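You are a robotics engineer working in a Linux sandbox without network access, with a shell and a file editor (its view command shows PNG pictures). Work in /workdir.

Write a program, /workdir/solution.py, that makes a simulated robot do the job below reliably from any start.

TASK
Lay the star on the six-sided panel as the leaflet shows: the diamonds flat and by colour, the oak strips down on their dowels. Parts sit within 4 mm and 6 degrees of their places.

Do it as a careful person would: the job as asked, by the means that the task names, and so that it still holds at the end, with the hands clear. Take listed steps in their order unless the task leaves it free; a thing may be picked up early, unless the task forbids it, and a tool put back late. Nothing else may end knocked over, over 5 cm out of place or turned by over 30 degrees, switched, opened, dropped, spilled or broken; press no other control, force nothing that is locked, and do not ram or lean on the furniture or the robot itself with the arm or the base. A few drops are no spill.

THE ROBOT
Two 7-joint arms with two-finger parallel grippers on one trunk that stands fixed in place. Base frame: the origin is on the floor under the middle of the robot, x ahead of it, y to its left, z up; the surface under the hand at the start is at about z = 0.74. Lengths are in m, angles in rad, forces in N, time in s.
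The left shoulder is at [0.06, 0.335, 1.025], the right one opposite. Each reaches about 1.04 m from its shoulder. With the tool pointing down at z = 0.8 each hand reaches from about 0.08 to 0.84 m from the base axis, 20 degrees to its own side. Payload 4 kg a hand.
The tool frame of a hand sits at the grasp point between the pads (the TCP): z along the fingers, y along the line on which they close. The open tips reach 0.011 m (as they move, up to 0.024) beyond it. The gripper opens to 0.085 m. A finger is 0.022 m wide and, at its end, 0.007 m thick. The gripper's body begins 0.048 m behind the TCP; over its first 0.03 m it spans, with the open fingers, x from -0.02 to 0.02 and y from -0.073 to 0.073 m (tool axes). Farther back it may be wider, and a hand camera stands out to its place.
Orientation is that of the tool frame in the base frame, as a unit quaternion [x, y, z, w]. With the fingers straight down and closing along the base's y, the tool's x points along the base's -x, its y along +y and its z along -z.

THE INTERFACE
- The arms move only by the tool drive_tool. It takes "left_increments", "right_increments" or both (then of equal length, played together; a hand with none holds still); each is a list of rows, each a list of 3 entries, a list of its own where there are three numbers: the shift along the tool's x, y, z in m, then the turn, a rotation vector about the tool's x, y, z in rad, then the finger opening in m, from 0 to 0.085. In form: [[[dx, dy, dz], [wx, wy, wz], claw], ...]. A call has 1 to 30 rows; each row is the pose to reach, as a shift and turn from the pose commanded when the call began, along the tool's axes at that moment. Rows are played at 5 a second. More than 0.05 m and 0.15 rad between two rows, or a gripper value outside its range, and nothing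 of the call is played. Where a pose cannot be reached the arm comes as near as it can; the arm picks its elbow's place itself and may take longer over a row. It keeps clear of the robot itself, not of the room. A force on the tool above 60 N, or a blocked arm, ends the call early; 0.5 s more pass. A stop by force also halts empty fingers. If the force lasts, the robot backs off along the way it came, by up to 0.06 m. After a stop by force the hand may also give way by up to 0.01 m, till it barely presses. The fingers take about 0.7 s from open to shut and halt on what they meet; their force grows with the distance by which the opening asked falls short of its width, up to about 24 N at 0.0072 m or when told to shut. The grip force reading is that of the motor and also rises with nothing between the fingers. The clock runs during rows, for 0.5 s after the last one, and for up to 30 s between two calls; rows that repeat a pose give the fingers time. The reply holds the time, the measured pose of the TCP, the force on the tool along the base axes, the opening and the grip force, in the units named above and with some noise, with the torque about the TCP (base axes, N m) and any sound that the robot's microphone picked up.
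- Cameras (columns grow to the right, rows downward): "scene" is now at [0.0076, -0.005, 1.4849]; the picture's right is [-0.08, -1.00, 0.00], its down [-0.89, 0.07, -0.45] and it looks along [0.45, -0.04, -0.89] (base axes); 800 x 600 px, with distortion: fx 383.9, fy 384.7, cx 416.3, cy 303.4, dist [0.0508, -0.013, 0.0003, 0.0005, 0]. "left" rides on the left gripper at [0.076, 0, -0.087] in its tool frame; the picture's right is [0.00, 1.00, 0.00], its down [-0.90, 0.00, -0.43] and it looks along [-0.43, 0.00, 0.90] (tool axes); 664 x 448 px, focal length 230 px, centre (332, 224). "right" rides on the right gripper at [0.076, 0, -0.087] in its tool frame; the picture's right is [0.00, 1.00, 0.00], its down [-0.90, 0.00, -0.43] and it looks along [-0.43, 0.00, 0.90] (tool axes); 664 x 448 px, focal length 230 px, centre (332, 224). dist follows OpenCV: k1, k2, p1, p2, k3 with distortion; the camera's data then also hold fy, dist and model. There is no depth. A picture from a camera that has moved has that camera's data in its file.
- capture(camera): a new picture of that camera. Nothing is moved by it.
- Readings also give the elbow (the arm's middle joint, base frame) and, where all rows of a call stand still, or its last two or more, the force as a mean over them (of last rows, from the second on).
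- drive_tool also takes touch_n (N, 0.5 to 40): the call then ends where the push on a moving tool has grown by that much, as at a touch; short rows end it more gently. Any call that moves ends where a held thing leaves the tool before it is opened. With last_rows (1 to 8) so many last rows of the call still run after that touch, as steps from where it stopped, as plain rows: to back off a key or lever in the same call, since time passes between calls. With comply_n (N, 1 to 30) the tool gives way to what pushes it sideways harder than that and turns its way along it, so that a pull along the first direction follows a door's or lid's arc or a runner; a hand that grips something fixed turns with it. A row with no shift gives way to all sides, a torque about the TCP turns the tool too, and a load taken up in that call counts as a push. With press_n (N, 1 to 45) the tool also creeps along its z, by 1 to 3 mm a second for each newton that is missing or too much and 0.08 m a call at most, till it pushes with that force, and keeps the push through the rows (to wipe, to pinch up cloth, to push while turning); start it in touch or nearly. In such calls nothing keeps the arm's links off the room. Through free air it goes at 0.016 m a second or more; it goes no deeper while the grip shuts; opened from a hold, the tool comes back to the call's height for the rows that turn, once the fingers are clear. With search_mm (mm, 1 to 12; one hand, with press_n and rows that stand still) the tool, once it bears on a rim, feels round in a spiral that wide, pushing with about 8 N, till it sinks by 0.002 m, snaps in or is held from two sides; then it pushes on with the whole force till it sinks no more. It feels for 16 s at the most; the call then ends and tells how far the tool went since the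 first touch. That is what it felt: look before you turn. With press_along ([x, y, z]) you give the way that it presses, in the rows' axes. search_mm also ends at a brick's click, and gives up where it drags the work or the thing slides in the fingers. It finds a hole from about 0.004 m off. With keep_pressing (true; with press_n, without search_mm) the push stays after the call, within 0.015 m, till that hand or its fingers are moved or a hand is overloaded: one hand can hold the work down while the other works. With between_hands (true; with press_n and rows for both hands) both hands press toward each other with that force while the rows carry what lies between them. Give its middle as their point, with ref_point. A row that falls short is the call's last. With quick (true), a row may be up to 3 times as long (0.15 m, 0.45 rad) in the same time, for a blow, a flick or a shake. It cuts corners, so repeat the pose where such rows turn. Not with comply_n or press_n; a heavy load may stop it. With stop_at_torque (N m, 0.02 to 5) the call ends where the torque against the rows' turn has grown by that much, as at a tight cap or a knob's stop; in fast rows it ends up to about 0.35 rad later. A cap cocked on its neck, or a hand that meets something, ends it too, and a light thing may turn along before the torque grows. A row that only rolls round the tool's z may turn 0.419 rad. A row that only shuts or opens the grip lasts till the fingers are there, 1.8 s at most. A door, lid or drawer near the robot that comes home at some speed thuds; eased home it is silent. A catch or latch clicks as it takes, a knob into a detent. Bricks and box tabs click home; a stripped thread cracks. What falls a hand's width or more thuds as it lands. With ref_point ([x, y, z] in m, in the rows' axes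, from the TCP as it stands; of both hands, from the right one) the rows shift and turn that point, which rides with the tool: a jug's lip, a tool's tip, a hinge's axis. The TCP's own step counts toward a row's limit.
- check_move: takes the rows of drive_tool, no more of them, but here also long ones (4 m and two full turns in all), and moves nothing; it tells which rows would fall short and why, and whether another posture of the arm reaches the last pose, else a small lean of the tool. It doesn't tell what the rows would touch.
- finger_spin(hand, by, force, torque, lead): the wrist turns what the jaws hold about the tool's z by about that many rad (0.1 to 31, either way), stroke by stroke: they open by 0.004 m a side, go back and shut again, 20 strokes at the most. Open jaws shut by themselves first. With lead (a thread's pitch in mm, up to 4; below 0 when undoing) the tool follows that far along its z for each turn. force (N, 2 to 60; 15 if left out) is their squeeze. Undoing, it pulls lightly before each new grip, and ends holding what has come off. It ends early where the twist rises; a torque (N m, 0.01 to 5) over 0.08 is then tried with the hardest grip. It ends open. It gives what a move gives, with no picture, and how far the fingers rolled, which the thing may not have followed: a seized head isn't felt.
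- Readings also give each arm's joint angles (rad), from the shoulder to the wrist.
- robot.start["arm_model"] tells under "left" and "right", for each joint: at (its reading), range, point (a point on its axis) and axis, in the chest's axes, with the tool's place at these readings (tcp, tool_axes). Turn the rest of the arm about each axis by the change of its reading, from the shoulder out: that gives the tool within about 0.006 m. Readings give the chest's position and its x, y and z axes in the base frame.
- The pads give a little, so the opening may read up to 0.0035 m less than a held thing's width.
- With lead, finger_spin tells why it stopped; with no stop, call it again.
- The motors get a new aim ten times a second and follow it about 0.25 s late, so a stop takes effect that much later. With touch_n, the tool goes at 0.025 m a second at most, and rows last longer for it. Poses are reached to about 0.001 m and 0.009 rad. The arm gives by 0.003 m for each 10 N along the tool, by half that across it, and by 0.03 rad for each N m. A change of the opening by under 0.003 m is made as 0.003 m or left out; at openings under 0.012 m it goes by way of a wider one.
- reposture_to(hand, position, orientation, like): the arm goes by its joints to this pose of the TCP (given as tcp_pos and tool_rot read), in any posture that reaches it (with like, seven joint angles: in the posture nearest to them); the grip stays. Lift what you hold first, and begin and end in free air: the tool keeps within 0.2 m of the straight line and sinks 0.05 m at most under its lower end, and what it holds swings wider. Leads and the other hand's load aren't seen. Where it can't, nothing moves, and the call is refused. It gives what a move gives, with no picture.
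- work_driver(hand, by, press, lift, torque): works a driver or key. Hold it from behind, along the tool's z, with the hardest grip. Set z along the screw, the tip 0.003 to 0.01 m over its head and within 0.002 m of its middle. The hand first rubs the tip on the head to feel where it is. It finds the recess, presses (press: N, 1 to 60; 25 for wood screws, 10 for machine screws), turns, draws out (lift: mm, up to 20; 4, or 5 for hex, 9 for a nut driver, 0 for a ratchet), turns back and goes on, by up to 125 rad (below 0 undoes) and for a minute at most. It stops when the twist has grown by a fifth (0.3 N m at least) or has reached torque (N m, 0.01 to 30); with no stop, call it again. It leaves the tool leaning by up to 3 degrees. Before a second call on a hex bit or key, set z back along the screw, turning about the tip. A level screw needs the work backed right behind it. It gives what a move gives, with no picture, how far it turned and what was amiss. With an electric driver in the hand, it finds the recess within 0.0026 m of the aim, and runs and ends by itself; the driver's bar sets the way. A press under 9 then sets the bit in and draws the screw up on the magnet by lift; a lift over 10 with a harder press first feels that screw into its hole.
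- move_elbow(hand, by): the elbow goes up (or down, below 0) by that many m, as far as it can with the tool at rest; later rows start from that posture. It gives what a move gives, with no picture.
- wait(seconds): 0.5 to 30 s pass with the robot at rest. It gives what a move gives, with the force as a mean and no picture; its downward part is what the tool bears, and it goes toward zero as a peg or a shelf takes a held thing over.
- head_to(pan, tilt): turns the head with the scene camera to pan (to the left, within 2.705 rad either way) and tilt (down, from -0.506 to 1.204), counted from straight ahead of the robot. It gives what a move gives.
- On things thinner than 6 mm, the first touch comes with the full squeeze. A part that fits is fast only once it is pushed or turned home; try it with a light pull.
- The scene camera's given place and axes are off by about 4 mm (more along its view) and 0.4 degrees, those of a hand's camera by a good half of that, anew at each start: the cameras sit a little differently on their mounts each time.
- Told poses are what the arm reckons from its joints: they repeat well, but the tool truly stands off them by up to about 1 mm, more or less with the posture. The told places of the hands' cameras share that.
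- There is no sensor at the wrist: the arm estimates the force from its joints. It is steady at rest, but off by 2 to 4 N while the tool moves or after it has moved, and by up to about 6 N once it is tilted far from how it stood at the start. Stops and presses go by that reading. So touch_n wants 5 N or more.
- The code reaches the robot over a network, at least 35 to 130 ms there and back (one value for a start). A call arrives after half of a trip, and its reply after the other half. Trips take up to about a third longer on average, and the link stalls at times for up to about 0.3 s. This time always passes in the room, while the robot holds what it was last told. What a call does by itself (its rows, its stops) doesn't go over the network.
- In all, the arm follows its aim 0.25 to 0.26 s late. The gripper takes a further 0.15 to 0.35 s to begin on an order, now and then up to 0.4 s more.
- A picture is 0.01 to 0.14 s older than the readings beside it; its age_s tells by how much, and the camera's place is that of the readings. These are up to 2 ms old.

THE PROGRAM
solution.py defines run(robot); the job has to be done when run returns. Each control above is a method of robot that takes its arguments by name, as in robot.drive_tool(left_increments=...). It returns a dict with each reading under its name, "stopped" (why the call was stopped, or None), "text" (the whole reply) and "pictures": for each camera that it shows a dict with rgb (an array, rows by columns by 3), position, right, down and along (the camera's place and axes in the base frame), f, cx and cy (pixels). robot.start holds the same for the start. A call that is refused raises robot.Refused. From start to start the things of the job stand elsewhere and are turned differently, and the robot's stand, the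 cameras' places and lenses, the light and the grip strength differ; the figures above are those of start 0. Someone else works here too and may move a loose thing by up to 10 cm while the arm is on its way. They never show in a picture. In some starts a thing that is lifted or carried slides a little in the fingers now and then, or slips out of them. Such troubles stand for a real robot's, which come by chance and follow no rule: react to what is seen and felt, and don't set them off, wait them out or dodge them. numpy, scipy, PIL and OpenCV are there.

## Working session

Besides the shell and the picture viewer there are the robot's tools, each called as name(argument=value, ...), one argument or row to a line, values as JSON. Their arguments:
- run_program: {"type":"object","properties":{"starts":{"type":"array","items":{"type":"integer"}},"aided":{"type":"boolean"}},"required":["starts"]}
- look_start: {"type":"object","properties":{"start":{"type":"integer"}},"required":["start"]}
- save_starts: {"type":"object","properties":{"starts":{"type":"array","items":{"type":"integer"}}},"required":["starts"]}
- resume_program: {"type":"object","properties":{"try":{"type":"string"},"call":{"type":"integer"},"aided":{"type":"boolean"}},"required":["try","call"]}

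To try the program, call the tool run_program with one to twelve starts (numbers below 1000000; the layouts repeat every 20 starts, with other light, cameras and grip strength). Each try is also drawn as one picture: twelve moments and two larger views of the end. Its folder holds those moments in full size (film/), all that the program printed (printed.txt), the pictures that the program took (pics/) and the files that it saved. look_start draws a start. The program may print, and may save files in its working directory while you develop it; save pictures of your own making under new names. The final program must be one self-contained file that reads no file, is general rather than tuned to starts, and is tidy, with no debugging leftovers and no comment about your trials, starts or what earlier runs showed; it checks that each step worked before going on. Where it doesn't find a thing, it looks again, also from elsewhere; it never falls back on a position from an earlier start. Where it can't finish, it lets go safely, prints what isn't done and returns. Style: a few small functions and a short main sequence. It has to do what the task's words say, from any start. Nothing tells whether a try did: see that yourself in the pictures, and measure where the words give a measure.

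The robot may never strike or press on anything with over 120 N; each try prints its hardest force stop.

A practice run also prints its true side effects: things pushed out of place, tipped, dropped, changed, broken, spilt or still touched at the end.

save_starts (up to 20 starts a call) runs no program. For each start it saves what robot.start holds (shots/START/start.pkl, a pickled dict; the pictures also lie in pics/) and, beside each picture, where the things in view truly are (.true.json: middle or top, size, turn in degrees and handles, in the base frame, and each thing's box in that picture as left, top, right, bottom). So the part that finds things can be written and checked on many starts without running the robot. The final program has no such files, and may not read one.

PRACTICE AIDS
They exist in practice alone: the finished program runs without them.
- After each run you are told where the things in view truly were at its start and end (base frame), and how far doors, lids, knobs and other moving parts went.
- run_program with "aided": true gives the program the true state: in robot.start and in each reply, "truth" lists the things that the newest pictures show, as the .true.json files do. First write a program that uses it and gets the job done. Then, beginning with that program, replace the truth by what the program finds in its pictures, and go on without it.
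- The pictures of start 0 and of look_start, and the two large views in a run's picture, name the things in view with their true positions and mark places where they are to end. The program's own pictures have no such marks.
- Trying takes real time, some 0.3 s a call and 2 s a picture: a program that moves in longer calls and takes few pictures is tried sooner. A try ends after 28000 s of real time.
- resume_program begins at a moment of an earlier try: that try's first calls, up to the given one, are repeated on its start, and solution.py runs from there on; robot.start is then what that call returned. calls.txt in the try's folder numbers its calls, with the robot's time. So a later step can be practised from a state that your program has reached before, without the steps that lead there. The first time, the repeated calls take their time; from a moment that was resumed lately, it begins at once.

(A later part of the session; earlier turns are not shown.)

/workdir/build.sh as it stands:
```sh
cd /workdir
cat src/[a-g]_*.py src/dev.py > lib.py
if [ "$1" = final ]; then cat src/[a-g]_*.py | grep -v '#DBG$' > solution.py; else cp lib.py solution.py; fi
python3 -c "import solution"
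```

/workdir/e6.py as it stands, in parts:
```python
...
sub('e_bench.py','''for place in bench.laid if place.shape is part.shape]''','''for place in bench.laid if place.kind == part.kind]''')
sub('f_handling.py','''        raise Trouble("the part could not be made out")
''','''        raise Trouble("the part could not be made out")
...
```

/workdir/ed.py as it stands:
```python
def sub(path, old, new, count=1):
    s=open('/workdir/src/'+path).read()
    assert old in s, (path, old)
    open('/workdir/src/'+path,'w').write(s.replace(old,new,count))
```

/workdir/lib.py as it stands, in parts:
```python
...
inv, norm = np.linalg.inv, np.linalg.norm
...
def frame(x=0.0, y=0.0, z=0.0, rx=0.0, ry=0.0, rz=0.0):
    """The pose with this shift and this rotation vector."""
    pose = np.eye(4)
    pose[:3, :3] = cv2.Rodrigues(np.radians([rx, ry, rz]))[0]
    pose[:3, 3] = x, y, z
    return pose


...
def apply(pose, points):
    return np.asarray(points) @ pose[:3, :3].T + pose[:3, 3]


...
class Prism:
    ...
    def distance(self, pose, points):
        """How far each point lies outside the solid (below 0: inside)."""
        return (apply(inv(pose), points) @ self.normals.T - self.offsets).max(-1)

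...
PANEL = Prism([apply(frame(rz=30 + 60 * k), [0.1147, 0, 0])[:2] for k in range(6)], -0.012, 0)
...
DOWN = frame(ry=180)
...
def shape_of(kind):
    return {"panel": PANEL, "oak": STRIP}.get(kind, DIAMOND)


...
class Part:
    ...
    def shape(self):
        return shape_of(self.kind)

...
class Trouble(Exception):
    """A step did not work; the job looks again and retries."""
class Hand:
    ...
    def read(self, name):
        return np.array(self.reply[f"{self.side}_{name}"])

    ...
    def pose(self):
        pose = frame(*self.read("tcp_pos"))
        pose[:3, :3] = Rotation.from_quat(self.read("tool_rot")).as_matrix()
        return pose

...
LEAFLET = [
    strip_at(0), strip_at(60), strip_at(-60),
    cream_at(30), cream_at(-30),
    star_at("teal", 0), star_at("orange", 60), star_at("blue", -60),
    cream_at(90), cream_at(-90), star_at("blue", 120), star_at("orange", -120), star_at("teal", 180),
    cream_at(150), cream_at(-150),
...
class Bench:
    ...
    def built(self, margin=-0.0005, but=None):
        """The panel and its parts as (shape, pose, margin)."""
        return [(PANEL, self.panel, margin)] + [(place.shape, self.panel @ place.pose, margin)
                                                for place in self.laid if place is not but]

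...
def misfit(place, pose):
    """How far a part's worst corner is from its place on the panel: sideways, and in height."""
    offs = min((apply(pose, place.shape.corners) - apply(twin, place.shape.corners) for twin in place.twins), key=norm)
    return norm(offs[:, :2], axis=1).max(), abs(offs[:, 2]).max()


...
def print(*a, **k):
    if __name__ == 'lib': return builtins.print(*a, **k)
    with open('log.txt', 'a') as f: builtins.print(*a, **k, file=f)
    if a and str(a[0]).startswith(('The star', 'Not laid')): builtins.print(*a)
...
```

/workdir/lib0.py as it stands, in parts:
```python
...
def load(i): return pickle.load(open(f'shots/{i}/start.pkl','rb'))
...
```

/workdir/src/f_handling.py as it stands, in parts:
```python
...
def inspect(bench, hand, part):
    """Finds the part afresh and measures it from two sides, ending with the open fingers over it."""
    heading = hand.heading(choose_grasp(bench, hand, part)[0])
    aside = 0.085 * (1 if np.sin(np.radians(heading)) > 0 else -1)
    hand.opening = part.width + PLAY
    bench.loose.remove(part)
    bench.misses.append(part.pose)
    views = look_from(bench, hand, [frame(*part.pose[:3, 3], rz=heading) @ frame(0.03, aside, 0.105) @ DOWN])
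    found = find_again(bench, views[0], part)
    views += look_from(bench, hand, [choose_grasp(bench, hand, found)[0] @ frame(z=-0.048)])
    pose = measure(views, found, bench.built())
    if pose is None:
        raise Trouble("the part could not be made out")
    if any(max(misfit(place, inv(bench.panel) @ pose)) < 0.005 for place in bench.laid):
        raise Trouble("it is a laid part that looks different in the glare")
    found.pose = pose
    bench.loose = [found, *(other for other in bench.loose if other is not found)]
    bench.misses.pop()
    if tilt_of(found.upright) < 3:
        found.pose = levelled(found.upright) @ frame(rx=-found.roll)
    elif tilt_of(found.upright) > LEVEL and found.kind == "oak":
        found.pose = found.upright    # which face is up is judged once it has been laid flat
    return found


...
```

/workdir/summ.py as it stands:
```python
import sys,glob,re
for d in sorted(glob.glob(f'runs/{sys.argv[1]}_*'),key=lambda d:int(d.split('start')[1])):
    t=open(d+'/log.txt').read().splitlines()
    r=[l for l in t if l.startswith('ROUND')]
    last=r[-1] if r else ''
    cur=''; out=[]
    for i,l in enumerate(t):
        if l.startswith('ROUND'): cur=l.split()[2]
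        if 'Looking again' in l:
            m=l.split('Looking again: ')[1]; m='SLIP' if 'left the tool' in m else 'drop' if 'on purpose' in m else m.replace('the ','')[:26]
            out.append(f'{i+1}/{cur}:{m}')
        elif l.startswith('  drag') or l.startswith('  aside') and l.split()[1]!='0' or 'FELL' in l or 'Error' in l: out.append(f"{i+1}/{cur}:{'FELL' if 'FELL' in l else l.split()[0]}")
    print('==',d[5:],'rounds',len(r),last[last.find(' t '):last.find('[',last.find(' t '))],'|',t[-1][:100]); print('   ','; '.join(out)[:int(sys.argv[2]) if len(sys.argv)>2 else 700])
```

run_program(
  starts=[31,549,554,538,514,516,528,545,509,527],
)

```text
start 31: the program ran to its end; ended at 1483 s after 683 calls; force stops 0; side effects: none; picture: runs/028_start31/film.png
truly, at the start (base frame, m): oak edge strip middle [0.617, -0.343, 0.757], turned -90.0 degrees; oak edge strip middle [0.667, 0.036, 0.748], turned 88.0 degrees; oak edge strip middle [0.663, -0.482, 0.755], turned -179.0 degrees; oak edge strip middle [0.617, 0.227, 0.757], turned -90.0 degrees; oak edge strip middle [0.572, -0.413, 0.757], turned -90.0 degrees; oak edge strip middle [0.572, 0.157, 0.757], turned -90.0 degrees; teal diamond middle [0.523, -0.303, 0.757], turned -160.0 degrees; orange diamond middle [0.385, 0.162, 0.757], turned 1.0 degrees; blue diamond middle [0.506, 0.29, 0.757], turned 111.0 degrees; teal diamond middle [0.379, -0.555, 0.757], turned -86.0 degrees; orange diamond middle [0.313, 0.017, 0.755], turned -92.0 degrees; blue diamond middle [0.49, -0.418, 0.757], turned 3.0 degrees; cream diamond middle [0.348, -0.306, 0.757], turned -68.0 degrees; cream diamond middle [0.342, -0.419, 0.757], turned -112.0 degrees; cream diamond middle [0.365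, 0.274, 0.757], turned -134.0 degrees; cream diamond middle [0.49, 0.067, 0.757], turned 5.0 degrees
truly, at the end (base frame, m): oak edge strip middle [0.579, -0.129, 0.769], turned -90.0 degrees; oak edge strip middle [0.442, -0.05, 0.769], turned 30.0 degrees; oak edge strip middle [0.396, -0.129, 0.769], turned 90.0 degrees; oak edge strip middle [0.534, -0.208, 0.769], turned -149.0 degrees; oak edge strip middle [0.442, -0.209, 0.769], turned 150.0 degrees; oak edge strip middle [0.533, -0.05, 0.769], turned -30.0 degrees; teal diamond middle [0.447, -0.129, 0.769], turned 179.0 degrees; orange diamond middle [0.509, -0.094, 0.769], turned 60.0 degrees; blue diamond middle [0.509, -0.165, 0.769], turned 120.0 degrees; teal diamond middle [0.529, -0.129, 0.769], turned 0.0 degrees; orange diamond middle [0.467, -0.166, 0.769], turned -120.0 degrees; blue diamond middle [0.467, -0.092, 0.769], turned -60.0 degrees; cream diamond middle [0.488, -0.057, 0.769], turned 180.0 degrees; cream diamond middle [0.55, -0.164, 0.769], turned -120.0 degrees; cream diamond middle [0.55, -0.093, 0.769], turned -60.0 degrees; cream diamond middle [0.426, -0.165, 0.769], turned -60.0 degrees
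The star is laid.

start 549: the program ran to its end; ended at 1159 s after 617 calls; force stops 0; side effects: none; picture: runs/028_start549/film.png
truly, at the start (base frame, m): oak edge strip middle [0.722, -0.101, 0.757], turned -98.0 degrees; oak edge strip middle [0.758, 0.188, 0.756], turned -126.0 degrees; oak edge strip middle [0.766, -0.298, 0.748], turned -87.0 degrees; oak edge strip middle [0.733, 0.42, 0.757], turned -95.0 degrees; oak edge strip middle [0.672, -0.263, 0.757], turned -90.0 degrees; oak edge strip middle [0.672, 0.307, 0.757], turned -90.0 degrees; teal diamond middle [0.646, -0.166, 0.757], turned 2.0 degrees; orange diamond middle [0.461, 0.344, 0.757], turned -70.0 degrees; blue diamond middle [0.615, 0.427, 0.757], turned -159.0 degrees; teal diamond middle [0.485, -0.363, 0.757], turned 2.0 degrees; orange diamond middle [0.485, 0.217, 0.757], turned -4.0 degrees; blue diamond middle [0.59, -0.268, 0.757], turned 3.0 degrees; cream diamond middle [0.468, -0.205, 0.757], turned 0.0 degrees; cream diamond middle [0.485, -0.268, 0.757], turned 4.0 degrees; cream diamond middle [0.439, 0.437, 0.757], turned -3.0 degrees; cream diamond middle [0.611, 0.206, 0.757], turned 82.0 degrees
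truly, at the end (base frame, m): oak edge strip middle [0.542, -0.056, 0.769], turned 150.0 degrees; oak edge strip middle [0.496, 0.023, 0.769], turned 90.0 degrees; oak edge strip middle [0.634, -0.057, 0.769], turned -150.0 degrees; oak edge strip middle [0.634, 0.102, 0.769], turned -30.0 degrees; oak edge strip middle [0.542, 0.102, 0.769], turned 29.0 degrees; oak edge strip middle [0.68, 0.023, 0.769], turned -90.0 degrees; teal diamond middle [0.547, 0.023, 0.769], turned 0.0 degrees; orange diamond middle [0.61, 0.059, 0.769], turned -120.0 degrees; blue diamond middle [0.569, 0.059, 0.769], turned -60.0 degrees; teal diamond middle [0.631, 0.023, 0.769], turned -1.0 degrees; orange diamond middle [0.567, -0.014, 0.769], turned 60.0 degrees; blue diamond middle [0.609, -0.012, 0.769], turned -61.0 degrees; cream diamond middle [0.651, -0.013, 0.769], turned 60.0 degrees; cream diamond middle [0.589, 0.095, 0.769], turned 0.0 degrees; cream diamond middle [0.651, 0.059, 0.769], turned -60.0 degrees; cream diamond middle [0.526, 0.059, 0.769], turned 60.0 degrees
The star is laid.

start 554: the program ran to its end; ended at 1298 s after 655 calls; force stops 0; side effects: none; picture: runs/028_start554/film.png
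truly, at the start (base frame, m): oak edge strip middle [0.753, -0.12, 0.757], turned 132.0 degrees; oak edge strip middle [0.765, 0.261, 0.755], turned -1.0 degrees; oak edge strip middle [0.757, -0.333, 0.755], turned -98.0 degrees; oak edge strip middle [0.738, 0.432, 0.757], turned 170.0 degrees; oak edge strip middle [0.672, -0.263, 0.757], turned -90.0 degrees; oak edge strip middle [0.672, 0.307, 0.757], turned -90.0 degrees; teal diamond middle [0.59, -0.173, 0.757], turned -6.0 degrees; orange diamond middle [0.485, 0.312, 0.757], turned 1.0 degrees; blue diamond middle [0.586, 0.437, 0.757], turned -115.0 degrees; teal diamond middle [0.476, -0.415, 0.756], turned 72.0 degrees; orange diamond middle [0.485, 0.217, 0.757], turned -4.0 degrees; blue diamond middle [0.56, -0.27, 0.757], turned 70.0 degrees; cream diamond middle [0.485, -0.173, 0.757], turned -3.0 degrees; cream diamond middle [0.453, -0.268, 0.757], turned -161.0 degrees; cream diamond middle [0.461, 0.425, 0.757], turned 82.0 degrees; cream diamond middle [0.59, 0.217, 0.757], turned 5.0 degrees
truly, at the end (base frame, m): oak edge strip middle [0.496, 0.023, 0.769], turned 90.0 degrees; oak edge strip middle [0.542, -0.057, 0.769], turned 150.0 degrees; oak edge strip middle [0.633, -0.057, 0.769], turned -150.0 degrees; oak edge strip middle [0.542, 0.102, 0.769], turned 30.0 degrees; oak edge strip middle [0.679, 0.022, 0.769], turned -90.0 degrees; oak edge strip middle [0.634, 0.102, 0.769], turned -30.0 degrees; teal diamond middle [0.63, 0.023, 0.769], turned 0.0 degrees; orange diamond middle [0.61, 0.059, 0.769], turned 60.0 degrees; blue diamond middle [0.569, 0.059, 0.769], turned -60.0 degrees; teal diamond middle [0.547, 0.024, 0.769], turned 0.0 degrees; orange diamond middle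 [0.568, -0.013, 0.769], turned 59.0 degrees; blue diamond middle [0.609, -0.012, 0.769], turned 120.0 degrees; cream diamond middle [0.65, -0.013, 0.769], turned 60.0 degrees; cream diamond middle [0.588, 0.095, 0.769], turned 180.0 degrees; cream diamond middle [0.651, 0.059, 0.769], turned 120.0 degrees; cream diamond middle [0.526, -0.013, 0.769], turned -60.0 degrees
The star is laid.

start 538: the program ran to its end; ended at 1046 s after 545 calls; force stops 0; side effects: none; picture: runs/028_start538/film.png
truly, at the start (base frame, m): oak edge strip middle [0.661, -0.318, 0.755], turned 126.0 degrees; oak edge strip middle [0.632, 0.048, 0.757], turned 89.0 degrees; oak edge strip middle [0.649, -0.467, 0.757], turned -50.0 degrees; oak edge strip middle [0.614, 0.261, 0.757], turned 166.0 degrees; oak edge strip middle [0.572, -0.413, 0.757], turned -90.0 degrees; oak edge strip middle [0.572, 0.157, 0.757], turned -90.0 degrees; teal diamond middle [0.49, -0.323, 0.757], turned -6.0 degrees; orange diamond middle [0.363, 0.161, 0.757], turned 17.0 degrees; blue diamond middle [0.486, 0.273, 0.757], turned -45.0 degrees; teal diamond middle [0.384, -0.555, 0.757], turned -120.0 degrees; orange diamond middle [0.342, 0.03, 0.757], turned 2.0 degrees; blue diamond middle [0.49, -0.418, 0.757], turned 3.0 degrees; cream diamond middle [0.394, -0.315, 0.757], turned -95.0 degrees; cream diamond middle [0.385, -0.418, 0.757], turned 4.0 degrees; cream diamond middle [0.385, 0.257, 0.757], turned -2.0 degrees; cream diamond middle [0.49, 0.067, 0.757], turned 5.0 degrees
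truly, at the end (base frame, m): oak edge strip middle [0.442, -0.208, 0.769], turned 150.0 degrees; oak edge strip middle [0.442, -0.049, 0.769], turned 30.0 degrees; oak edge strip middle [0.396, -0.128, 0.769], turned 90.0 degrees; oak edge strip middle [0.534, -0.207, 0.769], turned -150.0 degrees; oak edge strip middle [0.58, -0.128, 0.769], turned -90.0 degrees; oak edge strip middle [0.534, -0.048, 0.769], turned -30.0 degrees; teal diamond middle [0.448, -0.127, 0.769], turned 0.0 degrees; orange diamond middle [0.509, -0.092, 0.769], turned 60.0 degrees; blue diamond middle [0.51, -0.164, 0.769], turned -60.0 degrees; teal diamond middle [0.531, -0.128, 0.769], turned -180.0 degrees; orange diamond middle [0.468, -0.165, 0.769], turned 60.0 degrees; blue diamond middle [0.468, -0.091, 0.769], turned -60.0 degrees; cream diamond middle [0.489, -0.2, 0.769], turned -180.0 degrees; cream diamond middle [0.551, -0.163, 0.769], turned 60.0 degrees; cream diamond middle [0.551, -0.092, 0.769], turned -60.0 degrees; cream diamond middle [0.426, -0.092, 0.769], turned 59.0 degrees
The star is laid.

start 514: the program ran to its end; ended at 1259 s after 655 calls; force stops 0; side effects: none; picture: runs/028_start514/film.png
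truly, at the start (base frame, m): oak edge strip middle [0.753, -0.12, 0.757], turned 132.0 degrees; oak edge strip middle [0.765, 0.261, 0.755], turned -1.0 degrees; oak edge strip middle [0.757, -0.332, 0.755], turned -98.0 degrees; oak edge strip middle [0.738, 0.432, 0.757], turned 170.0 degrees; oak edge strip middle [0.672, -0.263, 0.757], turned -90.0 degrees; oak edge strip middle [0.672, 0.307, 0.757], turned -90.0 degrees; teal diamond middle [0.59, -0.173, 0.757], turned -6.0 degrees; orange diamond middle [0.485, 0.312, 0.757], turned 1.0 degrees; blue diamond middle [0.586, 0.437, 0.757], turned -115.0 degrees; teal diamond middle [0.476, -0.415, 0.756], turned 72.0 degrees; orange diamond middle [0.485, 0.217, 0.757], turned -4.0 degrees; blue diamond middle [0.56, -0.27, 0.757], turned 70.0 degrees; cream diamond middle [0.485, -0.173, 0.757], turned -3.0 degrees; cream diamond middle [0.453, -0.268, 0.757], turned -161.0 degrees; cream diamond middle [0.461, 0.425, 0.757], turned 82.0 degrees; cream diamond middle [0.59, 0.217, 0.757], turned 5.0 degrees
truly, at the end (base frame, m): oak edge strip middle [0.497, 0.023, 0.769], turned 90.0 degrees; oak edge strip middle [0.543, -0.057, 0.769], turned 150.0 degrees; oak edge strip middle [0.634, -0.057, 0.769], turned -150.0 degrees; oak edge strip middle [0.543, 0.102, 0.769], turned 30.0 degrees; oak edge strip middle [0.68, 0.022, 0.769], turned -90.0 degrees; oak edge strip middle [0.634, 0.102, 0.769], turned -30.0 degrees; teal diamond middle [0.546, 0.023, 0.769], turned 0.0 degrees; orange diamond middle [0.61, 0.059, 0.769], turned 60.0 degrees; blue diamond middle [0.569, 0.059, 0.769], turned 120.0 degrees; teal diamond middle [0.631, 0.023, 0.769], turned 0.0 degrees; orange diamond middle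 [0.568, -0.014, 0.769], turned 60.0 degrees; blue diamond middle [0.61, -0.013, 0.769], turned 119.0 degrees; cream diamond middle [0.588, -0.05, 0.769], turned 0.0 degrees; cream diamond middle [0.651, 0.059, 0.769], turned 120.0 degrees; cream diamond middle [0.651, -0.014, 0.769], turned 60.0 degrees; cream diamond middle [0.526, -0.013, 0.769], turned -60.0 degrees
The star is laid.

start 516: the program ran to its end; ended at 1029 s after 564 calls; force stops 0; side effects: none; picture: runs/028_start516/film.png
truly, at the start (base frame, m): oak edge strip middle [0.666, -0.247, 0.748], turned 90.0 degrees; oak edge strip middle [0.617, 0.137, 0.757], turned -90.0 degrees; oak edge strip middle [0.662, -0.435, 0.748], turned -88.0 degrees; oak edge strip middle [0.662, 0.285, 0.755], turned 5.0 degrees; oak edge strip middle [0.572, -0.363, 0.757], turned -90.0 degrees; oak edge strip middle [0.565, 0.24, 0.757], turned 94.0 degrees; teal diamond middle [0.49, -0.273, 0.757], turned -6.0 degrees; orange diamond middle [0.385, 0.212, 0.757], turned 1.0 degrees; blue diamond middle [0.501, 0.361, 0.755], turned 120.0 degrees; teal diamond middle [0.362, -0.488, 0.757], turned -123.0 degrees; orange diamond middle [0.358, 0.12, 0.757], turned 178.0 degrees; blue diamond middle [0.49, -0.368, 0.757], turned 3.0 degrees; cream diamond middle [0.353, -0.261, 0.757], turned 121.0 degrees; cream diamond middle [0.385, -0.368, 0.757], turned 4.0 degrees; cream diamond middle [0.356, 0.296, 0.757], turned 121.0 degrees; cream diamond middle [0.49, 0.117, 0.757], turned 5.0 degrees
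truly, at the end (base frame, m): oak edge strip middle [0.443, -0.157, 0.769], turned 151.0 degrees; oak edge strip middle [0.443, 0.002, 0.769], turned 30.0 degrees; oak edge strip middle [0.534, -0.156, 0.769], turned -150.0 degrees; oak edge strip middle [0.397, -0.078, 0.769], turned 90.0 degrees; oak edge strip middle [0.58, -0.076, 0.769], turned -90.0 degrees; oak edge strip middle [0.534, 0.002, 0.769], turned -30.0 degrees; teal diamond middle [0.448, -0.077, 0.769], turned 0.0 degrees; orange diamond middle [0.51, -0.041, 0.769], turned 60.0 degrees; blue diamond middle [0.51, -0.113, 0.769], turned 120.0 degrees; teal diamond middle [0.531, -0.076, 0.769], turned -180.0 degrees; orange diamond middle [0.469, -0.114, 0.769], turned -120.0 degrees; blue diamond middle [0.468, -0.04, 0.769], turned -60.0 degrees; cream diamond middle [0.551, -0.041, 0.769], turned 120.0 degrees; cream diamond middle [0.552, -0.112, 0.769], turned 60.0 degrees; cream diamond middle [0.49, -0.005, 0.769], turned 180.0 degrees; cream diamond middle [0.427, -0.113, 0.769], turned -60.0 degrees
The star is laid.

start 528: the program ran to its end; ended at 1135 s after 578 calls; force stops 0; side effects: none; picture: runs/028_start528/film.png
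truly, at the start (base frame, m): oak edge strip middle [0.716, -0.148, 0.748], turned -91.0 degrees; oak edge strip middle [0.696, 0.213, 0.757], turned -75.0 degrees; oak edge strip middle [0.667, -0.283, 0.757], turned -90.0 degrees; oak edge strip middle [0.692, 0.422, 0.757], turned 62.0 degrees; oak edge strip middle [0.622, -0.213, 0.757], turned -90.0 degrees; oak edge strip middle [0.622, 0.357, 0.757], turned -90.0 degrees; teal diamond middle [0.555, -0.119, 0.757], turned 108.0 degrees; orange diamond middle [0.404, 0.357, 0.757], turned -59.0 degrees; blue diamond middle [0.551, 0.509, 0.756], turned 113.0 degrees; teal diamond middle [0.431, -0.336, 0.757], turned 22.0 degrees; orange diamond middle [0.433, 0.252, 0.757], turned -16.0 degrees; blue diamond middle [0.54, -0.218, 0.757], turned 3.0 degrees; cream diamond middle [0.462, -0.099, 0.757], turned -174.0 degrees; cream diamond middle [0.406, -0.209, 0.757], turned -152.0 degrees; cream diamond middle [0.437, 0.476, 0.757], turned 77.0 degrees; cream diamond middle [0.554, 0.276, 0.757], turned 59.0 degrees
truly, at the end (base frame, m): oak edge strip middle [0.494, -0.007, 0.769], turned 150.0 degrees; oak edge strip middle [0.449, 0.073, 0.769], turned 90.0 degrees; oak edge strip middle [0.585, -0.008, 0.769], turned -150.0 degrees; oak edge strip middle [0.495, 0.152, 0.769], turned 29.0 degrees; oak edge strip middle [0.632, 0.072, 0.769], turned -91.0 degrees; oak edge strip middle [0.587, 0.151, 0.769], turned -31.0 degrees; teal diamond middle [0.499, 0.073, 0.769], turned 180.0 degrees; orange diamond middle [0.562, 0.108, 0.769], turned -121.0 degrees; blue diamond middle [0.521, 0.108, 0.769], turned 120.0 degrees; teal diamond middle [0.583, 0.073, 0.769], turned -1.0 degrees; orange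 diamond middle [0.519, 0.037, 0.769], turned 60.0 degrees; blue diamond middle [0.561, 0.038, 0.769], turned -60.0 degrees; cream diamond middle [0.603, 0.035, 0.769], turned -120.0 degrees; cream diamond middle [0.478, 0.037, 0.769], turned 120.0 degrees; cream diamond middle [0.603, 0.108, 0.769], turned 119.0 degrees; cream diamond middle [0.479, 0.109, 0.769], turned 59.0 degrees
The star is laid.

start 545: the program ran to its end; ended at 1101 s after 574 calls; force stops 0; side effects: none; picture: runs/028_start545/film.png
truly, at the start (base frame, m): oak edge strip middle [0.667, -0.134, 0.748], turned 88.0 degrees; oak edge strip middle [0.669, 0.29, 0.748], turned 97.0 degrees; oak edge strip middle [0.662, -0.286, 0.755], turned -162.0 degrees; oak edge strip middle [0.628, 0.451, 0.757], turned 178.0 degrees; oak edge strip middle [0.572, -0.213, 0.757], turned -90.0 degrees; oak edge strip middle [0.572, 0.357, 0.757], turned -90.0 degrees; teal diamond middle [0.49, -0.123, 0.757], turned -6.0 degrees; orange diamond middle [0.385, 0.362, 0.757], turned 1.0 degrees; blue diamond middle [0.49, 0.457, 0.757], turned -5.0 degrees; teal diamond middle [0.379, -0.348, 0.757], turned 33.0 degrees; orange diamond middle [0.385, 0.267, 0.757], turned -4.0 degrees; blue diamond middle [0.49, -0.218, 0.757], turned 3.0 degrees; cream diamond middle [0.338, -0.117, 0.757], turned 85.0 degrees; cream diamond middle [0.353, -0.251, 0.757], turned 156.0 degrees; cream diamond middle [0.385, 0.457, 0.757], turned -2.0 degrees; cream diamond middle [0.49, 0.267, 0.757], turned 5.0 degrees
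truly, at the end (base frame, m): oak edge strip middle [0.442, -0.007, 0.769], turned 150.0 degrees; oak edge strip middle [0.396, 0.072, 0.769], turned 90.0 degrees; oak edge strip middle [0.533, -0.007, 0.769], turned -150.0 degrees; oak edge strip middle [0.441, 0.152, 0.769], turned 30.0 degrees; oak edge strip middle [0.579, 0.073, 0.769], turned -90.0 degrees; oak edge strip middle [0.533, 0.152, 0.769], turned -30.0 degrees; teal diamond middle [0.446, 0.073, 0.769], turned 1.0 degrees; orange diamond middle [0.509, 0.109, 0.769], turned 60.0 degrees; blue diamond middle [0.509, 0.036, 0.769], turned -60.0 degrees; teal diamond middle [0.53, 0.073, 0.769], turned 0.0 degrees; orange diamond middle [0.467, 0.036, 0.769], turned 60.0 degrees; blue diamond middle [0.467, 0.109, 0.769], turned -60.0 degrees; cream diamond middle [0.551, 0.037, 0.769], turned 60.0 degrees; cream diamond middle [0.55, 0.109, 0.769], turned 120.0 degrees; cream diamond middle [0.488, 0.145, 0.769], turned 0.0 degrees; cream diamond middle [0.426, 0.036, 0.769], turned -60.0 degrees
The star is laid.

start 509: the program ran to its end; ended at 1029 s after 552 calls; force stops 0; side effects: none; picture: runs/028_start509/film.png
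truly, at the start (base frame, m): oak edge strip middle [0.722, -0.101, 0.757], turned -98.0 degrees; oak edge strip middle [0.758, 0.187, 0.756], turned -126.0 degrees; oak edge strip middle [0.766, -0.298, 0.748], turned -88.0 degrees; oak edge strip middle [0.733, 0.42, 0.757], turned -95.0 degrees; oak edge strip middle [0.672, -0.263, 0.757], turned -90.0 degrees; oak edge strip middle [0.672, 0.307, 0.757], turned -90.0 degrees; teal diamond middle [0.646, -0.166, 0.757], turned 2.0 degrees; orange diamond middle [0.461, 0.344, 0.757], turned -70.0 degrees; blue diamond middle [0.615, 0.427, 0.757], turned -159.0 degrees; teal diamond middle [0.485, -0.363, 0.757], turned 2.0 degrees; orange diamond middle [0.485, 0.217, 0.757], turned -4.0 degrees; blue diamond middle [0.59, -0.268, 0.757], turned 3.0 degrees; cream diamond middle [0.468, -0.205, 0.757], turned 0.0 degrees; cream diamond middle [0.485, -0.268, 0.757], turned 4.0 degrees; cream diamond middle [0.439, 0.437, 0.757], turned -3.0 degrees; cream diamond middle [0.611, 0.206, 0.757], turned 82.0 degrees
truly, at the end (base frame, m): oak edge strip middle [0.635, -0.056, 0.769], turned -149.0 degrees; oak edge strip middle [0.498, 0.023, 0.769], turned 90.0 degrees; oak edge strip middle [0.544, -0.056, 0.769], turned 150.0 degrees; oak edge strip middle [0.543, 0.102, 0.769], turned 30.0 degrees; oak edge strip middle [0.681, 0.023, 0.769], turned -90.0 degrees; oak edge strip middle [0.635, 0.102, 0.769], turned -30.0 degrees; teal diamond middle [0.547, 0.023, 0.769], turned 0.0 degrees; orange diamond middle [0.611, 0.06, 0.769], turned -120.0 degrees; blue diamond middle [0.57, 0.058, 0.769], turned -60.0 degrees; teal diamond middle [0.632, 0.024, 0.769], turned 0.0 degrees; orange diamond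 middle [0.569, -0.014, 0.769], turned 60.0 degrees; blue diamond middle [0.611, -0.012, 0.769], turned -60.0 degrees; cream diamond middle [0.652, -0.013, 0.769], turned 60.0 degrees; cream diamond middle [0.589, 0.095, 0.769], turned 0.0 degrees; cream diamond middle [0.652, 0.06, 0.769], turned -60.0 degrees; cream diamond middle [0.528, -0.013, 0.769], turned 120.0 degrees
The star is laid.

start 527: the program ran to its end; ended at 1034 s after 560 calls; force stops 0; side effects: none; picture: runs/028_start527/film.png
truly, at the start (base frame, m): oak edge strip middle [0.743, -0.219, 0.757], turned 127.0 degrees; oak edge strip middle [0.717, 0.137, 0.757], turned -90.0 degrees; oak edge strip middle [0.717, -0.433, 0.757], turned -90.0 degrees; oak edge strip middle [0.717, 0.277, 0.757], turned -90.0 degrees; oak edge strip middle [0.672, -0.363, 0.757], turned -90.0 degrees; oak edge strip middle [0.672, 0.207, 0.757], turned -90.0 degrees; teal diamond middle [0.602, -0.288, 0.757], turned 105.0 degrees; orange diamond middle [0.446, 0.221, 0.757], turned -51.0 degrees; blue diamond middle [0.616, 0.295, 0.757], turned -78.0 degrees; teal diamond middle [0.536, -0.511, 0.756], turned 64.0 degrees; orange diamond middle [0.412, 0.056, 0.755], turned -76.0 degrees; blue diamond middle [0.576, -0.398, 0.757], turned 82.0 degrees; cream diamond middle [0.505, -0.258, 0.757], turned -109.0 degrees; cream diamond middle [0.429, -0.366, 0.757], turned 139.0 degrees; cream diamond middle [0.485, 0.307, 0.757], turned -2.0 degrees; cream diamond middle [0.59, 0.117, 0.757], turned 5.0 degrees
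truly, at the end (base frame, m): oak edge strip middle [0.544, -0.158, 0.769], turned 151.0 degrees; oak edge strip middle [0.498, -0.079, 0.769], turned 90.0 degrees; oak edge strip middle [0.636, -0.157, 0.769], turned -150.0 degrees; oak edge strip middle [0.543, 0.001, 0.769], turned 30.0 degrees; oak edge strip middle [0.681, -0.077, 0.769], turned -90.0 degrees; oak edge strip middle [0.635, 0.002, 0.769], turned -30.0 degrees; teal diamond middle [0.549, -0.078, 0.769], turned -179.0 degrees; orange diamond middle [0.611, -0.041, 0.769], turned -120.0 degrees; blue diamond middle [0.569, -0.042, 0.769], turned -60.0 degrees; teal diamond middle [0.632, -0.077, 0.769], turned 0.0 degrees; orange diamond middle [0.569, -0.115, 0.769], turned -119.0 degrees; blue diamond middle [0.61, -0.112, 0.769], turned 120.0 degrees; cream diamond middle [0.652, -0.113, 0.769], turned -120.0 degrees; cream diamond middle [0.652, -0.041, 0.769], turned 120.0 degrees; cream diamond middle [0.588, -0.006, 0.769], turned 0.0 degrees; cream diamond middle [0.527, -0.042, 0.769], turned 62.0 degrees
The star is laid.
```

```bash
cd /workdir; python3 summ.py 028 900; ls runs/028_start31 runs/028_start31/film; cat runs/028_start31/printed.txt | tail -5
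```

```text
== 028_start31 rounds 30  t 1429.4 cpu 342  | The star is laid.
    264/8:FELL; 265/8:hand did not arrive; 312/9:part is not where it was; 334/9:part could not be made out; 358/9:drag; 380/9:part could not be made out; 404/9:drag; 719/17:part is not where it was; 751/17:part is not where it was; 783/17:part is not where it was
== 028_start509 rounds 20  t 965.7 cpu 117  | The star is laid.
    542/17:part is not where it was
== 028_start514 rounds 26  t 1205.5 cpu 169  | The star is laid.
    163/4:SLIP; 369/10:SLIP; 395/10:aside
== 028_start516 rounds 21  t 975.7 cpu 117  | The star is laid.
    421/13:part is not where it was
== 028_start527 rounds 20  t 974.3 cpu 124  | The star is laid.
    
== 028_start528 rounds 21  t 1069.6 cpu 129  | The star is laid.
    119/3:part is not where it was
== 028_start538 rounds 19  t 976.0 cpu 91  | The star is laid.
    
== 028_start545 rounds 21  t 1033.7 cpu 113  | The star is laid.
    597/17:aside
== 028_start549 rounds 25  t 1097.4 cpu 154  | The star is laid.
    51/0:part could not be made out; 296/9:SLIP; 319/9:drag; 336/9:part is not where it was; 487/13:SLIP; 695/17:SLIP
== 028_start554 rounds 26  t 1241.7 cpu 169  | The star is laid.
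    144/3:SLIP; 162/3:it is a laid part that loo; 446/11:SLIP
runs/028_start31:
bench.pkl
calls.txt
film
film.png
log.txt
pics
printed.txt
solution.py
views.pkl

runs/028_start31/film:
00_0s.png
01_52s.png
02_96s.png
03_169s.png
04_247s.png
05_350s.png
06_489s.png
07_685s.png
08_903s.png
09_1114s.png
10_1304s.png
11_1483s.png
The star is laid.
```

View /workdir/runs/028_start554/film.png

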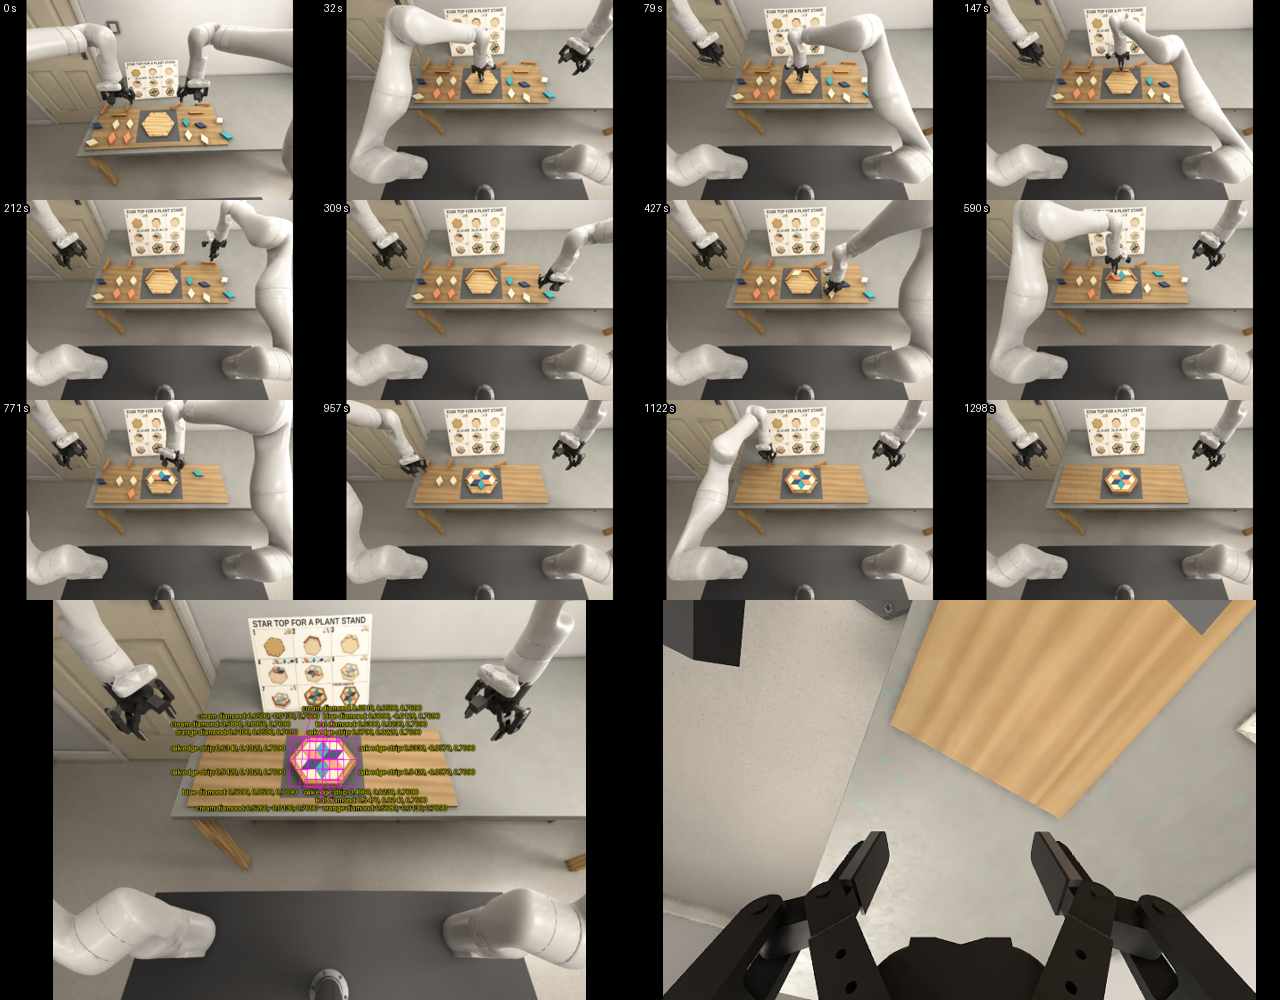

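```bash
cd /workdir && sed -n 255,268p runs/028_start31/log.txt | cut -c1-260; echo; sed -n 305,410p runs/028_start31/log.txt | grep -v "placed\|view\|panel" | cut -c1-200; echo; sed -n 712,830p runs/028_start31/log.txt | grep -v "placed\|panel" | cut -c1-160; echo; sed -n 538,543p runs/028_start509/log.txt| cut -c1-160; sed -n 560,572p runs/028_start509/log.txt| cut -c1-160;
```

```text
  placed 2 oak [-0.19  0.27 -0.66  0.14 -0.1  -0.03] [0.37 0.76]   edges oak [(71, 0.8), (67, 0.92)] colour 124 1.0
  placed 3 cream [-0.25 -0.37  0.14  0.57  0.47 -0.49] [0.75 0.44]   edges cream [(70, 0.84), (72, 0.93)] colour 120 1.0
  placed 4 cream [ 0.39  0.47  0.16 -0.12 -0.02 -0.03] [0.64 0.21]   edges cream [(60, 0.95), (68, 0.91)] colour 120 1.0
  placed 5 teal [0.04 0.06 0.9  1.9  0.17 0.82] [0.87 1.62]   edges teal [(60, 0.84), (70, 0.9)] colour 120 1.0
  placed 6 orange [-0.46 -0.53 -0.42  0.27  0.39  0.84] [1.09 0.6 ]   edges orange [(69, 0.77), (91, 0.8)] colour 61 1.0
  placed 7 blue [ 0.63 -0.74 -0.86  0.36 -0.64 -1.88] [2.31 1.38]   edges blue [(60, 0.83), (89, 0.74)] colour 120 1.0
   spot orange 0.36 [319.5    1.38 754.8   75.  ] 
ROUND place 8 cream laid 8 loose 11 missing ['oak'] t 576.8 cpu 118 [ 0.79  0.74 -0.1   1.29  0.07  1.12  0.68]
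  grasp 0.3261048389179328 -95.0 0.0889 [  0.     0.    24.01   0.    -0.   180.  ]
   SHORT right 589.6 [ 170.   -471.6   871.6    -0.      0.13  -91.7 ] [  6.39 -25.99  11.85  -0.08  -0.08   3.3 ] [ 0.5  1.5 -0.7] [-1.5   0.05 -0.6   2.53  0.05  0.57  2.4 ] 0.0525 FELL SHORT
Looking again: the hand did not arrive
unwound right 595.4 [ 420.   -360.6  1049.5     0.12    0.12  -60.16] [-0.49  0.17 -0.47  1.68  0.07  1.31  2.09] [ 0.12 -0.37  1.44]
  view 64 right 599.4
  view 65 right 601.4

ROUND place 9 cream laid 9 loose 10 missing [] t 654.7 cpu 132 [ 0.32  0.49  0.02  1.75 -0.01  0.9   0.22]
  grasp 0.5988947362343463 -130.0 0.0038 [   0.     -0.     24.01   -0.     -0.   -120.  ]
   faint []
Looking again: the part is not where it was
   spot cream 0.3 [ 465.22 -180.71  785.07  -90.  ] 
   spot cream 0.28 [ 417.22 -160.71  776.07  -90.  ] 
ROUND place 9 cream laid 9 loose 11 missing [] t 664.6 cpu 141 [ 0.43  0.45 -0.12  1.84  0.06  0.86  0.3 ]
  grasp 0.30119455511432197 -90.0 0.004 [ 0.    0.   24.01 -0.   -0.    0.  ]
   faint [0.28, 0.27, 0.25, 0.17]
  grasp 0.30119455511432197 -90.0 0.004 [ 0.    0.   24.01 -0.   -0.    0.  ]
  measure cream [ 456.12 -191.66  801.54  -28.44   -2.69  -27.17] roll 90 fit 0.3
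Looking again: the part could not be made out
   spot cream 0.35 [ 458.95 -184.72  785.09  -90.  ] 
   spot cream 0.3 [ 412.95 -164.72  776.09  -90.  ] 
ROUND place 9 cream laid 9 loose 11 missing [] t 687.9 cpu 155 [ 0.19  0.64 -0.23  1.5   0.16  1.03  1.11]
  grasp 0.6933791356724546 -90.0 0.004 [ 0.    0.   24.01 -0.   -0.    0.  ]
   spot cream 0.34 [ 448.95 -192.72  785.09  -90.  ] 
  grasp 0.7369130936862145 -30.0 0.0061 [ 0.    0.   24.01  0.   -0.   60.  ]
  measure cream [ 430.76 -190.19  747.62    3.15   47.37   62.15] roll 90 fit 0.68
   edges cream [(47, 0.7), (47, 0.65)] colour 38 1.0
  grasp 10.993896485405177 -110.0 -0.006 [  7.93   5.26  34.41 -18.88  14.05 178.46]
  drag [  0.   -19.46] 3.630536002637159e-15
   spot cream 0.31 [ 462.65 -181.09  784.89  -90.  ] 
   spot cream 0.29 [ 416.65 -161.09  775.89  -90.  ] 
ROUND place 9 cream laid 9 loose 11 missing [] t 731.2 cpu 176 [ 0.16  0.74 -0.53  1.39  0.39  1.11  1.97]
  grasp 0.4294153852025139 -90.0 0.004 [ 0.    0.   24.01 -0.   -0.    0.  ]
   faint [0.27, 0.24, 0.22, 0.16]
  grasp 0.4294153852025139 -90.0 0.004 [ 0.    0.   24.01 -0.   -0.    0.  ]
  measure cream [ 442.49 -201.8   770.83  -24.21    6.8   -29.93] roll 90 fit 0.38
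Looking again: the part could not be made out
   spot cream 0.36 [ 458.95 -184.6   784.73  -90.  ] 
   spot cream 0.31 [ 412.95 -164.6   775.73  -90.  ] 
ROUND place 9 cream laid 9 loose 11 missing [] t 753.6 cpu 189 [ 0.17  0.64 -0.25  1.51  0.17  1.02  1.1 ]
  grasp 1.5636881198789192 -30.0 0.006 [-4.   -6.93 24.01  0.   -0.   60.  ]
   faint [0.25, 0.15]
  grasp 0.7202122791564138 -30.0 0.0072 [ 0.    0.   24.01  0.   -0.   60.  ]
  measure cream [ 407.82 -174.57  754.43    3.03   -4.49  -90.37] roll 0 fit 0.52
   edges cream [(114, 0.51), (91, 0.53)] colour 120 0.4
  grasp 7.234364448429357 -30.0 -0.0035 [ 0.    0.   24.01  0.   -0.   60.  ]
  drag [ 0.   19.46] -2.737992328491986e-17

ROUND place 17 oak laid 17 loose 1 missing [] t 1210.5 cpu 245 [ 0.93  0.65  0.61  1.56 -0.41  1.06 -0.73]
  grasp 3.6317343964822766 -175.0 0.1518 [  0.   0.  25.   0.  -0. 180.]
  view 143 right 1215.0
   spot oak 0.52 [ 553.92 -227.13  775.7    30.  ] 
   spot oak 0.33 [ 577.92 -161.13  766.7    85.  ] 
   faint []
Looking again: the part is not where it was
  view 144 right 1221.2
  view 145 right 1223.1
ROUND place 17 oak laid 17 loose 0 missing ['oak'] t 1223.1 cpu 254 [ 0.85  0.55  0.42  1.7  -0.27  0.95 -0.25]
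  view 146 left 1238.0
  view 147 left 1244.6
  view 148 right 1255.3
   spot oak 0.4 [ 657.49 -481.94  754.8     5.  ] 
  view 149 right 1261.4
  grasp 3.6315421578789433 -175.0 0.1521 [ -0.   0.  25.   0.  -0. 180.]
  view 150 right 1272.5
   spot oak 0.52 [ 553.71 -226.95  775.6    30.  ] 
   spot oak 0.34 [ 577.71 -160.95  766.6    85.  ] 
   faint []
Looking again: the part is not where it was
  view 151 right 1278.7
  view 152 right 1280.6
ROUND place 17 oak laid 17 loose 0 missing ['oak'] t 1280.6 cpu 282 [ 0.76  0.53  0.28  1.7  -0.18  0.93 -0.33]
  view 153 left 1296.6
  view 154 left 1303.7
  view 155 right 1315.0
   spot oak 0.39 [ 657.49 -481.94  754.8     5.  ] 
  view 156 right 1321.5
  grasp 3.7691698359191528 -175.0 0.1524 [ -0.   0.  25.   0.  -0. 180.]
  view 157 right 1333.0
   spot oak 0.52 [ 553.79 -226.92  775.65   30.  ] 
   spot oak 0.34 [ 577.79 -160.92  766.65   85.  ] 
   faint []
Looking again: the part is not where it was
  view 158 right 1339.3
  view 159 right 1341.3
ROUND place 17 oak laid 17 loose 0 missing ['oak'] t 1341.3 cpu 312 [ 0.79  0.54  0.32  1.7  -0.2   0.94 -0.31]
  view 160 left 1357.2
  view 161 left 1364.1
  view 162 right 1375.1
   spot oak 0.37 [ 657.49 -481.94  754.8     5.  ] 
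  view 163 right 1381.3
  grasp 3.92476826765522 -175.0 0.1377 [-15.   0.  25.   0.  -0. 180.]
  view 164 right 1392.5
   spot oak 0.52 [ 553.69 -226.92  775.7    30.  ] 
   spot oak 0.34 [ 577.69 -160.92  766.7    85.  ] 
   faint [0.19]
  grasp 4.519053204311362 -180.0 0.1491 [-15.   0.  25.   0.  -0. 180.]
  view 165 right 1396.6
   holes [0.35 0.33 0.82 0.47]
  measure oak [ 664.4  -483.1   752.77  -12.54   -1.89 -179.14] roll 0 fit 0.77
   edges oak [(99, 0.79), (62, 0.75)] colour 0 0.0
  grasp 3.300260100815475 0.0 0.1477 [  0.   0.  25.   0.   0. 180.]
  straddle [ 0.67 -0.11  0.83 -0.16  0.01 -0.17]
  gripped 0.016
  aside 0 [ 455.49 -327.45  781.2     0.01    0.01  -90.  ] 0.02087702983516522
  view 166 right 1427.5
  view 167 right 1429.4

ROUND place 17 oak laid 17 loose 2 missing [] t 902.3 cpu 86 [ 0.75  1.03  0.28  0.69 -0.24  1.44 -1.1 ]
  grasp 0.12604963442846043 -95.0 0.009 [ -0.   0.  25.   0.  -0. 180.]
  view 114 right 908.2
   faint []
Looking again: the part is not where it was
  view 115 right 913.4
  placed 14 cream [ 0.5   0.33 -1.05  0.12  0.09 -0.3 ] [0.73 1.12]   edges cream [(70, 0.83), (71, 0.96)] colour 120 1.0
  placed 15 oak [ 0.08 -0.05  0.21 -0.55 -0.38  0.4 ] [0.54 0.6 ]   edges oak [(61, 0.84), (67, 0.84)] colour 124 1.0
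  placed 16 oak [-0.3   0.92 -1.64  1.67 -0.21 -0.47] [1.63 2.05]   edges oak [(63, 0.83), (72, 0.86)] colour 123 0.76
ROUND place 17 oak laid 17 loose 1 missing [] t 915.3 cpu 97 [ 0.52  0.76 -0.15  1.26  0.12  1.14  0.81]
  grasp 0.1492776011519392 60.0 0.0599 [ 0.  0. 25.  0. -0.  0.]
  view 117 left 929.6
   spot oak 0.42 [757.27 184.4  754.7   60.  ] 
  grasp 0.1492776011519392 60.0 0.0614 [ 0.  0. 25.  0. -0.  0.]
  view 118 left 933.4
   holes [0.5  0.45 0.37 0.48]
  measure oak [ 759.12  187.91  754.18  -10.9     4.45 -125.66] roll 0 fit 0.74
   edges oak [(116, 0.83), (87, 0.62)] colour 124 1.0
  grasp 3.9197685540873364 54.0 0.0653 [  1.07  -2.3   23.57   5.14 -11.07 179.59]
```

```bash
cd /workdir && python3 - <<'E'
from ed import sub
sub('f_handling.py','''    aside = 0.085 * (1 if np.sin(np.radians(heading)) > 0 else -1)
''','''    sides = [frame(*part.pose[:3, 3], rz=heading) @ frame(0.03, aside, 0.105) @ DOWN for aside in (-0.085, 0.085)]
''')
sub('f_handling.py','''[frame(*part.pose[:3, 3], rz=heading) @ frame(0.03, aside, 0.105) @ DOWN])
''','''[min(sides, key=lambda pose: abs(pose[0, 3] - 0.36))])
''')
sub('f_handling.py','''    if any(max(misfit(place, inv(bench.panel) @ pose)) < 0.005 for place in bench.laid):
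        raise Trouble("it is a laid part that looks different in the glare")
''','''    core = apply(pose, found.shape.rim * [0.5, 0.3, 0])
    if any(shape.distance(where, core).min() < 0 for shape, where, _ in bench.built()):
        raise Trouble("what was seen belongs to the panel or to a laid part")
''')
E
sh build.sh; python3 - <<'E'
import pickle,numpy as np,lib as L,re,glob
F=lambda v:L.frame(v[0]/1e3,v[1]/1e3,v[2]/1e3,*v[3:])
low=[]
for d in sorted(glob.glob('runs/02[348]_*')):
    B=pickle.load(open(d+'/bench.pkl','rb')); k=-1; t=open(d+'/log.txt').read().splitlines()
    for n,l in enumerate(t):
        if l.startswith('ROUND'): k+=1
        if l.startswith('  measure'):
            kind=l.split()[1]; v=[float(x) for x in re.findall(r'-?\d+\.?\d*',l.split('[')[1].split(']')[0])]; roll=int(l.split('roll')[1].split()[0]); fit=float(l.split()[-1])
            if fit<=0.5: continue
            st=B[k]; pose=F(v)@L.frame(rx=-roll); core=L.apply(pose,L.shape_of(kind).rim*[.5,.3,0])
            m=min([L.PANEL.distance(st['panel'],core).min()]+[L.LEAFLET[i].shape.distance(st['panel']@L.LEAFLET[i].pose,core).min() for i in st['laid']])
            if m<0.003: print(d[5:],n+1,kind,round(m*1e3,1),fit,[x.strip()[:34] for x in t[n+1:n+7] if x.startswith(('Look','  grip','  drag'))][:2])
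E
```

```text
023_start31 160 cream -1.8 0.8 ['drag [-14.25  -8.23] -3.2320875681']
023_start31 180 cream -1.5 0.99 ['drag [-16.45   0.  ] -4.0312419473']
023_start31 275 cream -0.7 0.95 ['drag [  8.23 -14.25] -2.2473273886']
023_start31 334 cream -3.3 0.77 ['drag [ 8.23 14.25] -2.384980026480']
023_start31 414 cream -1.7 0.93 ['drag [ -8.23 -14.25] 1.34228930255']
023_start31 781 cream -3.8 0.59 ['Looking again: the part could not ']
023_start31 914 cream -3.8 0.61 ['Looking again: the part could not ']
023_start31 938 cream -3.8 0.59 ['Looking again: the part could not ']
023_start31 1130 cream -8.0 0.84 ['drag [-14.25  -8.23] 1.16204443503']
023_start46 497 blue 2.7 0.59 ['gripped 0.0415 [-0.11  0.33  0.26 ']
024_start31 176 cream 0.2 0.94 ['drag [  0.   -16.45] 1.04453858103']
024_start31 233 cream -6.0 0.53 ['gripped 0.0 [ 0.71  1.26 -5.66 -0.', 'Looking again: the fingers missed ']
024_start31 255 oak -7.8 0.82 ['Looking again: it is a laid part t']
024_start31 449 cream -0.0 0.62 ['drag [-8.23 14.25] 8.4170319208871']
024_start31 531 cream -3.3 0.72 ['Looking again: the part could not ']
024_start31 554 cream -3.8 0.59 ['drag [-8.23 14.25] 8.7848120447001']
024_start31 707 cream -4.2 0.58 ['drag [ 8.23 14.25] -2.429986913001']
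024_start31 778 cream -1.5 0.8 ['drag [-14.25   8.23] 6.35071240203']
024_start31 1087 cream -7.7 0.81 ['Looking again: it is a laid part t']
024_start31 1224 cream -8.0 0.81 ['Looking again: it is a laid part t']
024_start31 1614 oak -2.0 0.71 ['drag [  8.23 -14.25] -3.6369791838']
024_start31 1648 oak -4.0 0.81 ['drag [  8.23 -14.25] 1.54099781412']
024_start31 1749 cream -7.6 0.85 ['Looking again: it is a laid part t']
024_start31 1778 cream -7.6 0.84 ['Looking again: it is a laid part t']
028_start31 355 cream -6.0 0.68 ['drag [  0.   -19.46] 3.63053600263']
028_start31 401 cream -6.0 0.52 ['drag [ 0.   19.46] -2.737992328491']
028_start554 160 oak -7.8 0.87 ['Looking again: it is a laid part t']
```

```bash
cd /workdir && cat lib.py exp4.py > solution.py && python3 -c "import solution" && rm -rf runs/00* runs/01* 2>/dev/null; df -h /workdir | tail -1
```

```text
/dev/vda        252G  5.8G   76G   8% /
```

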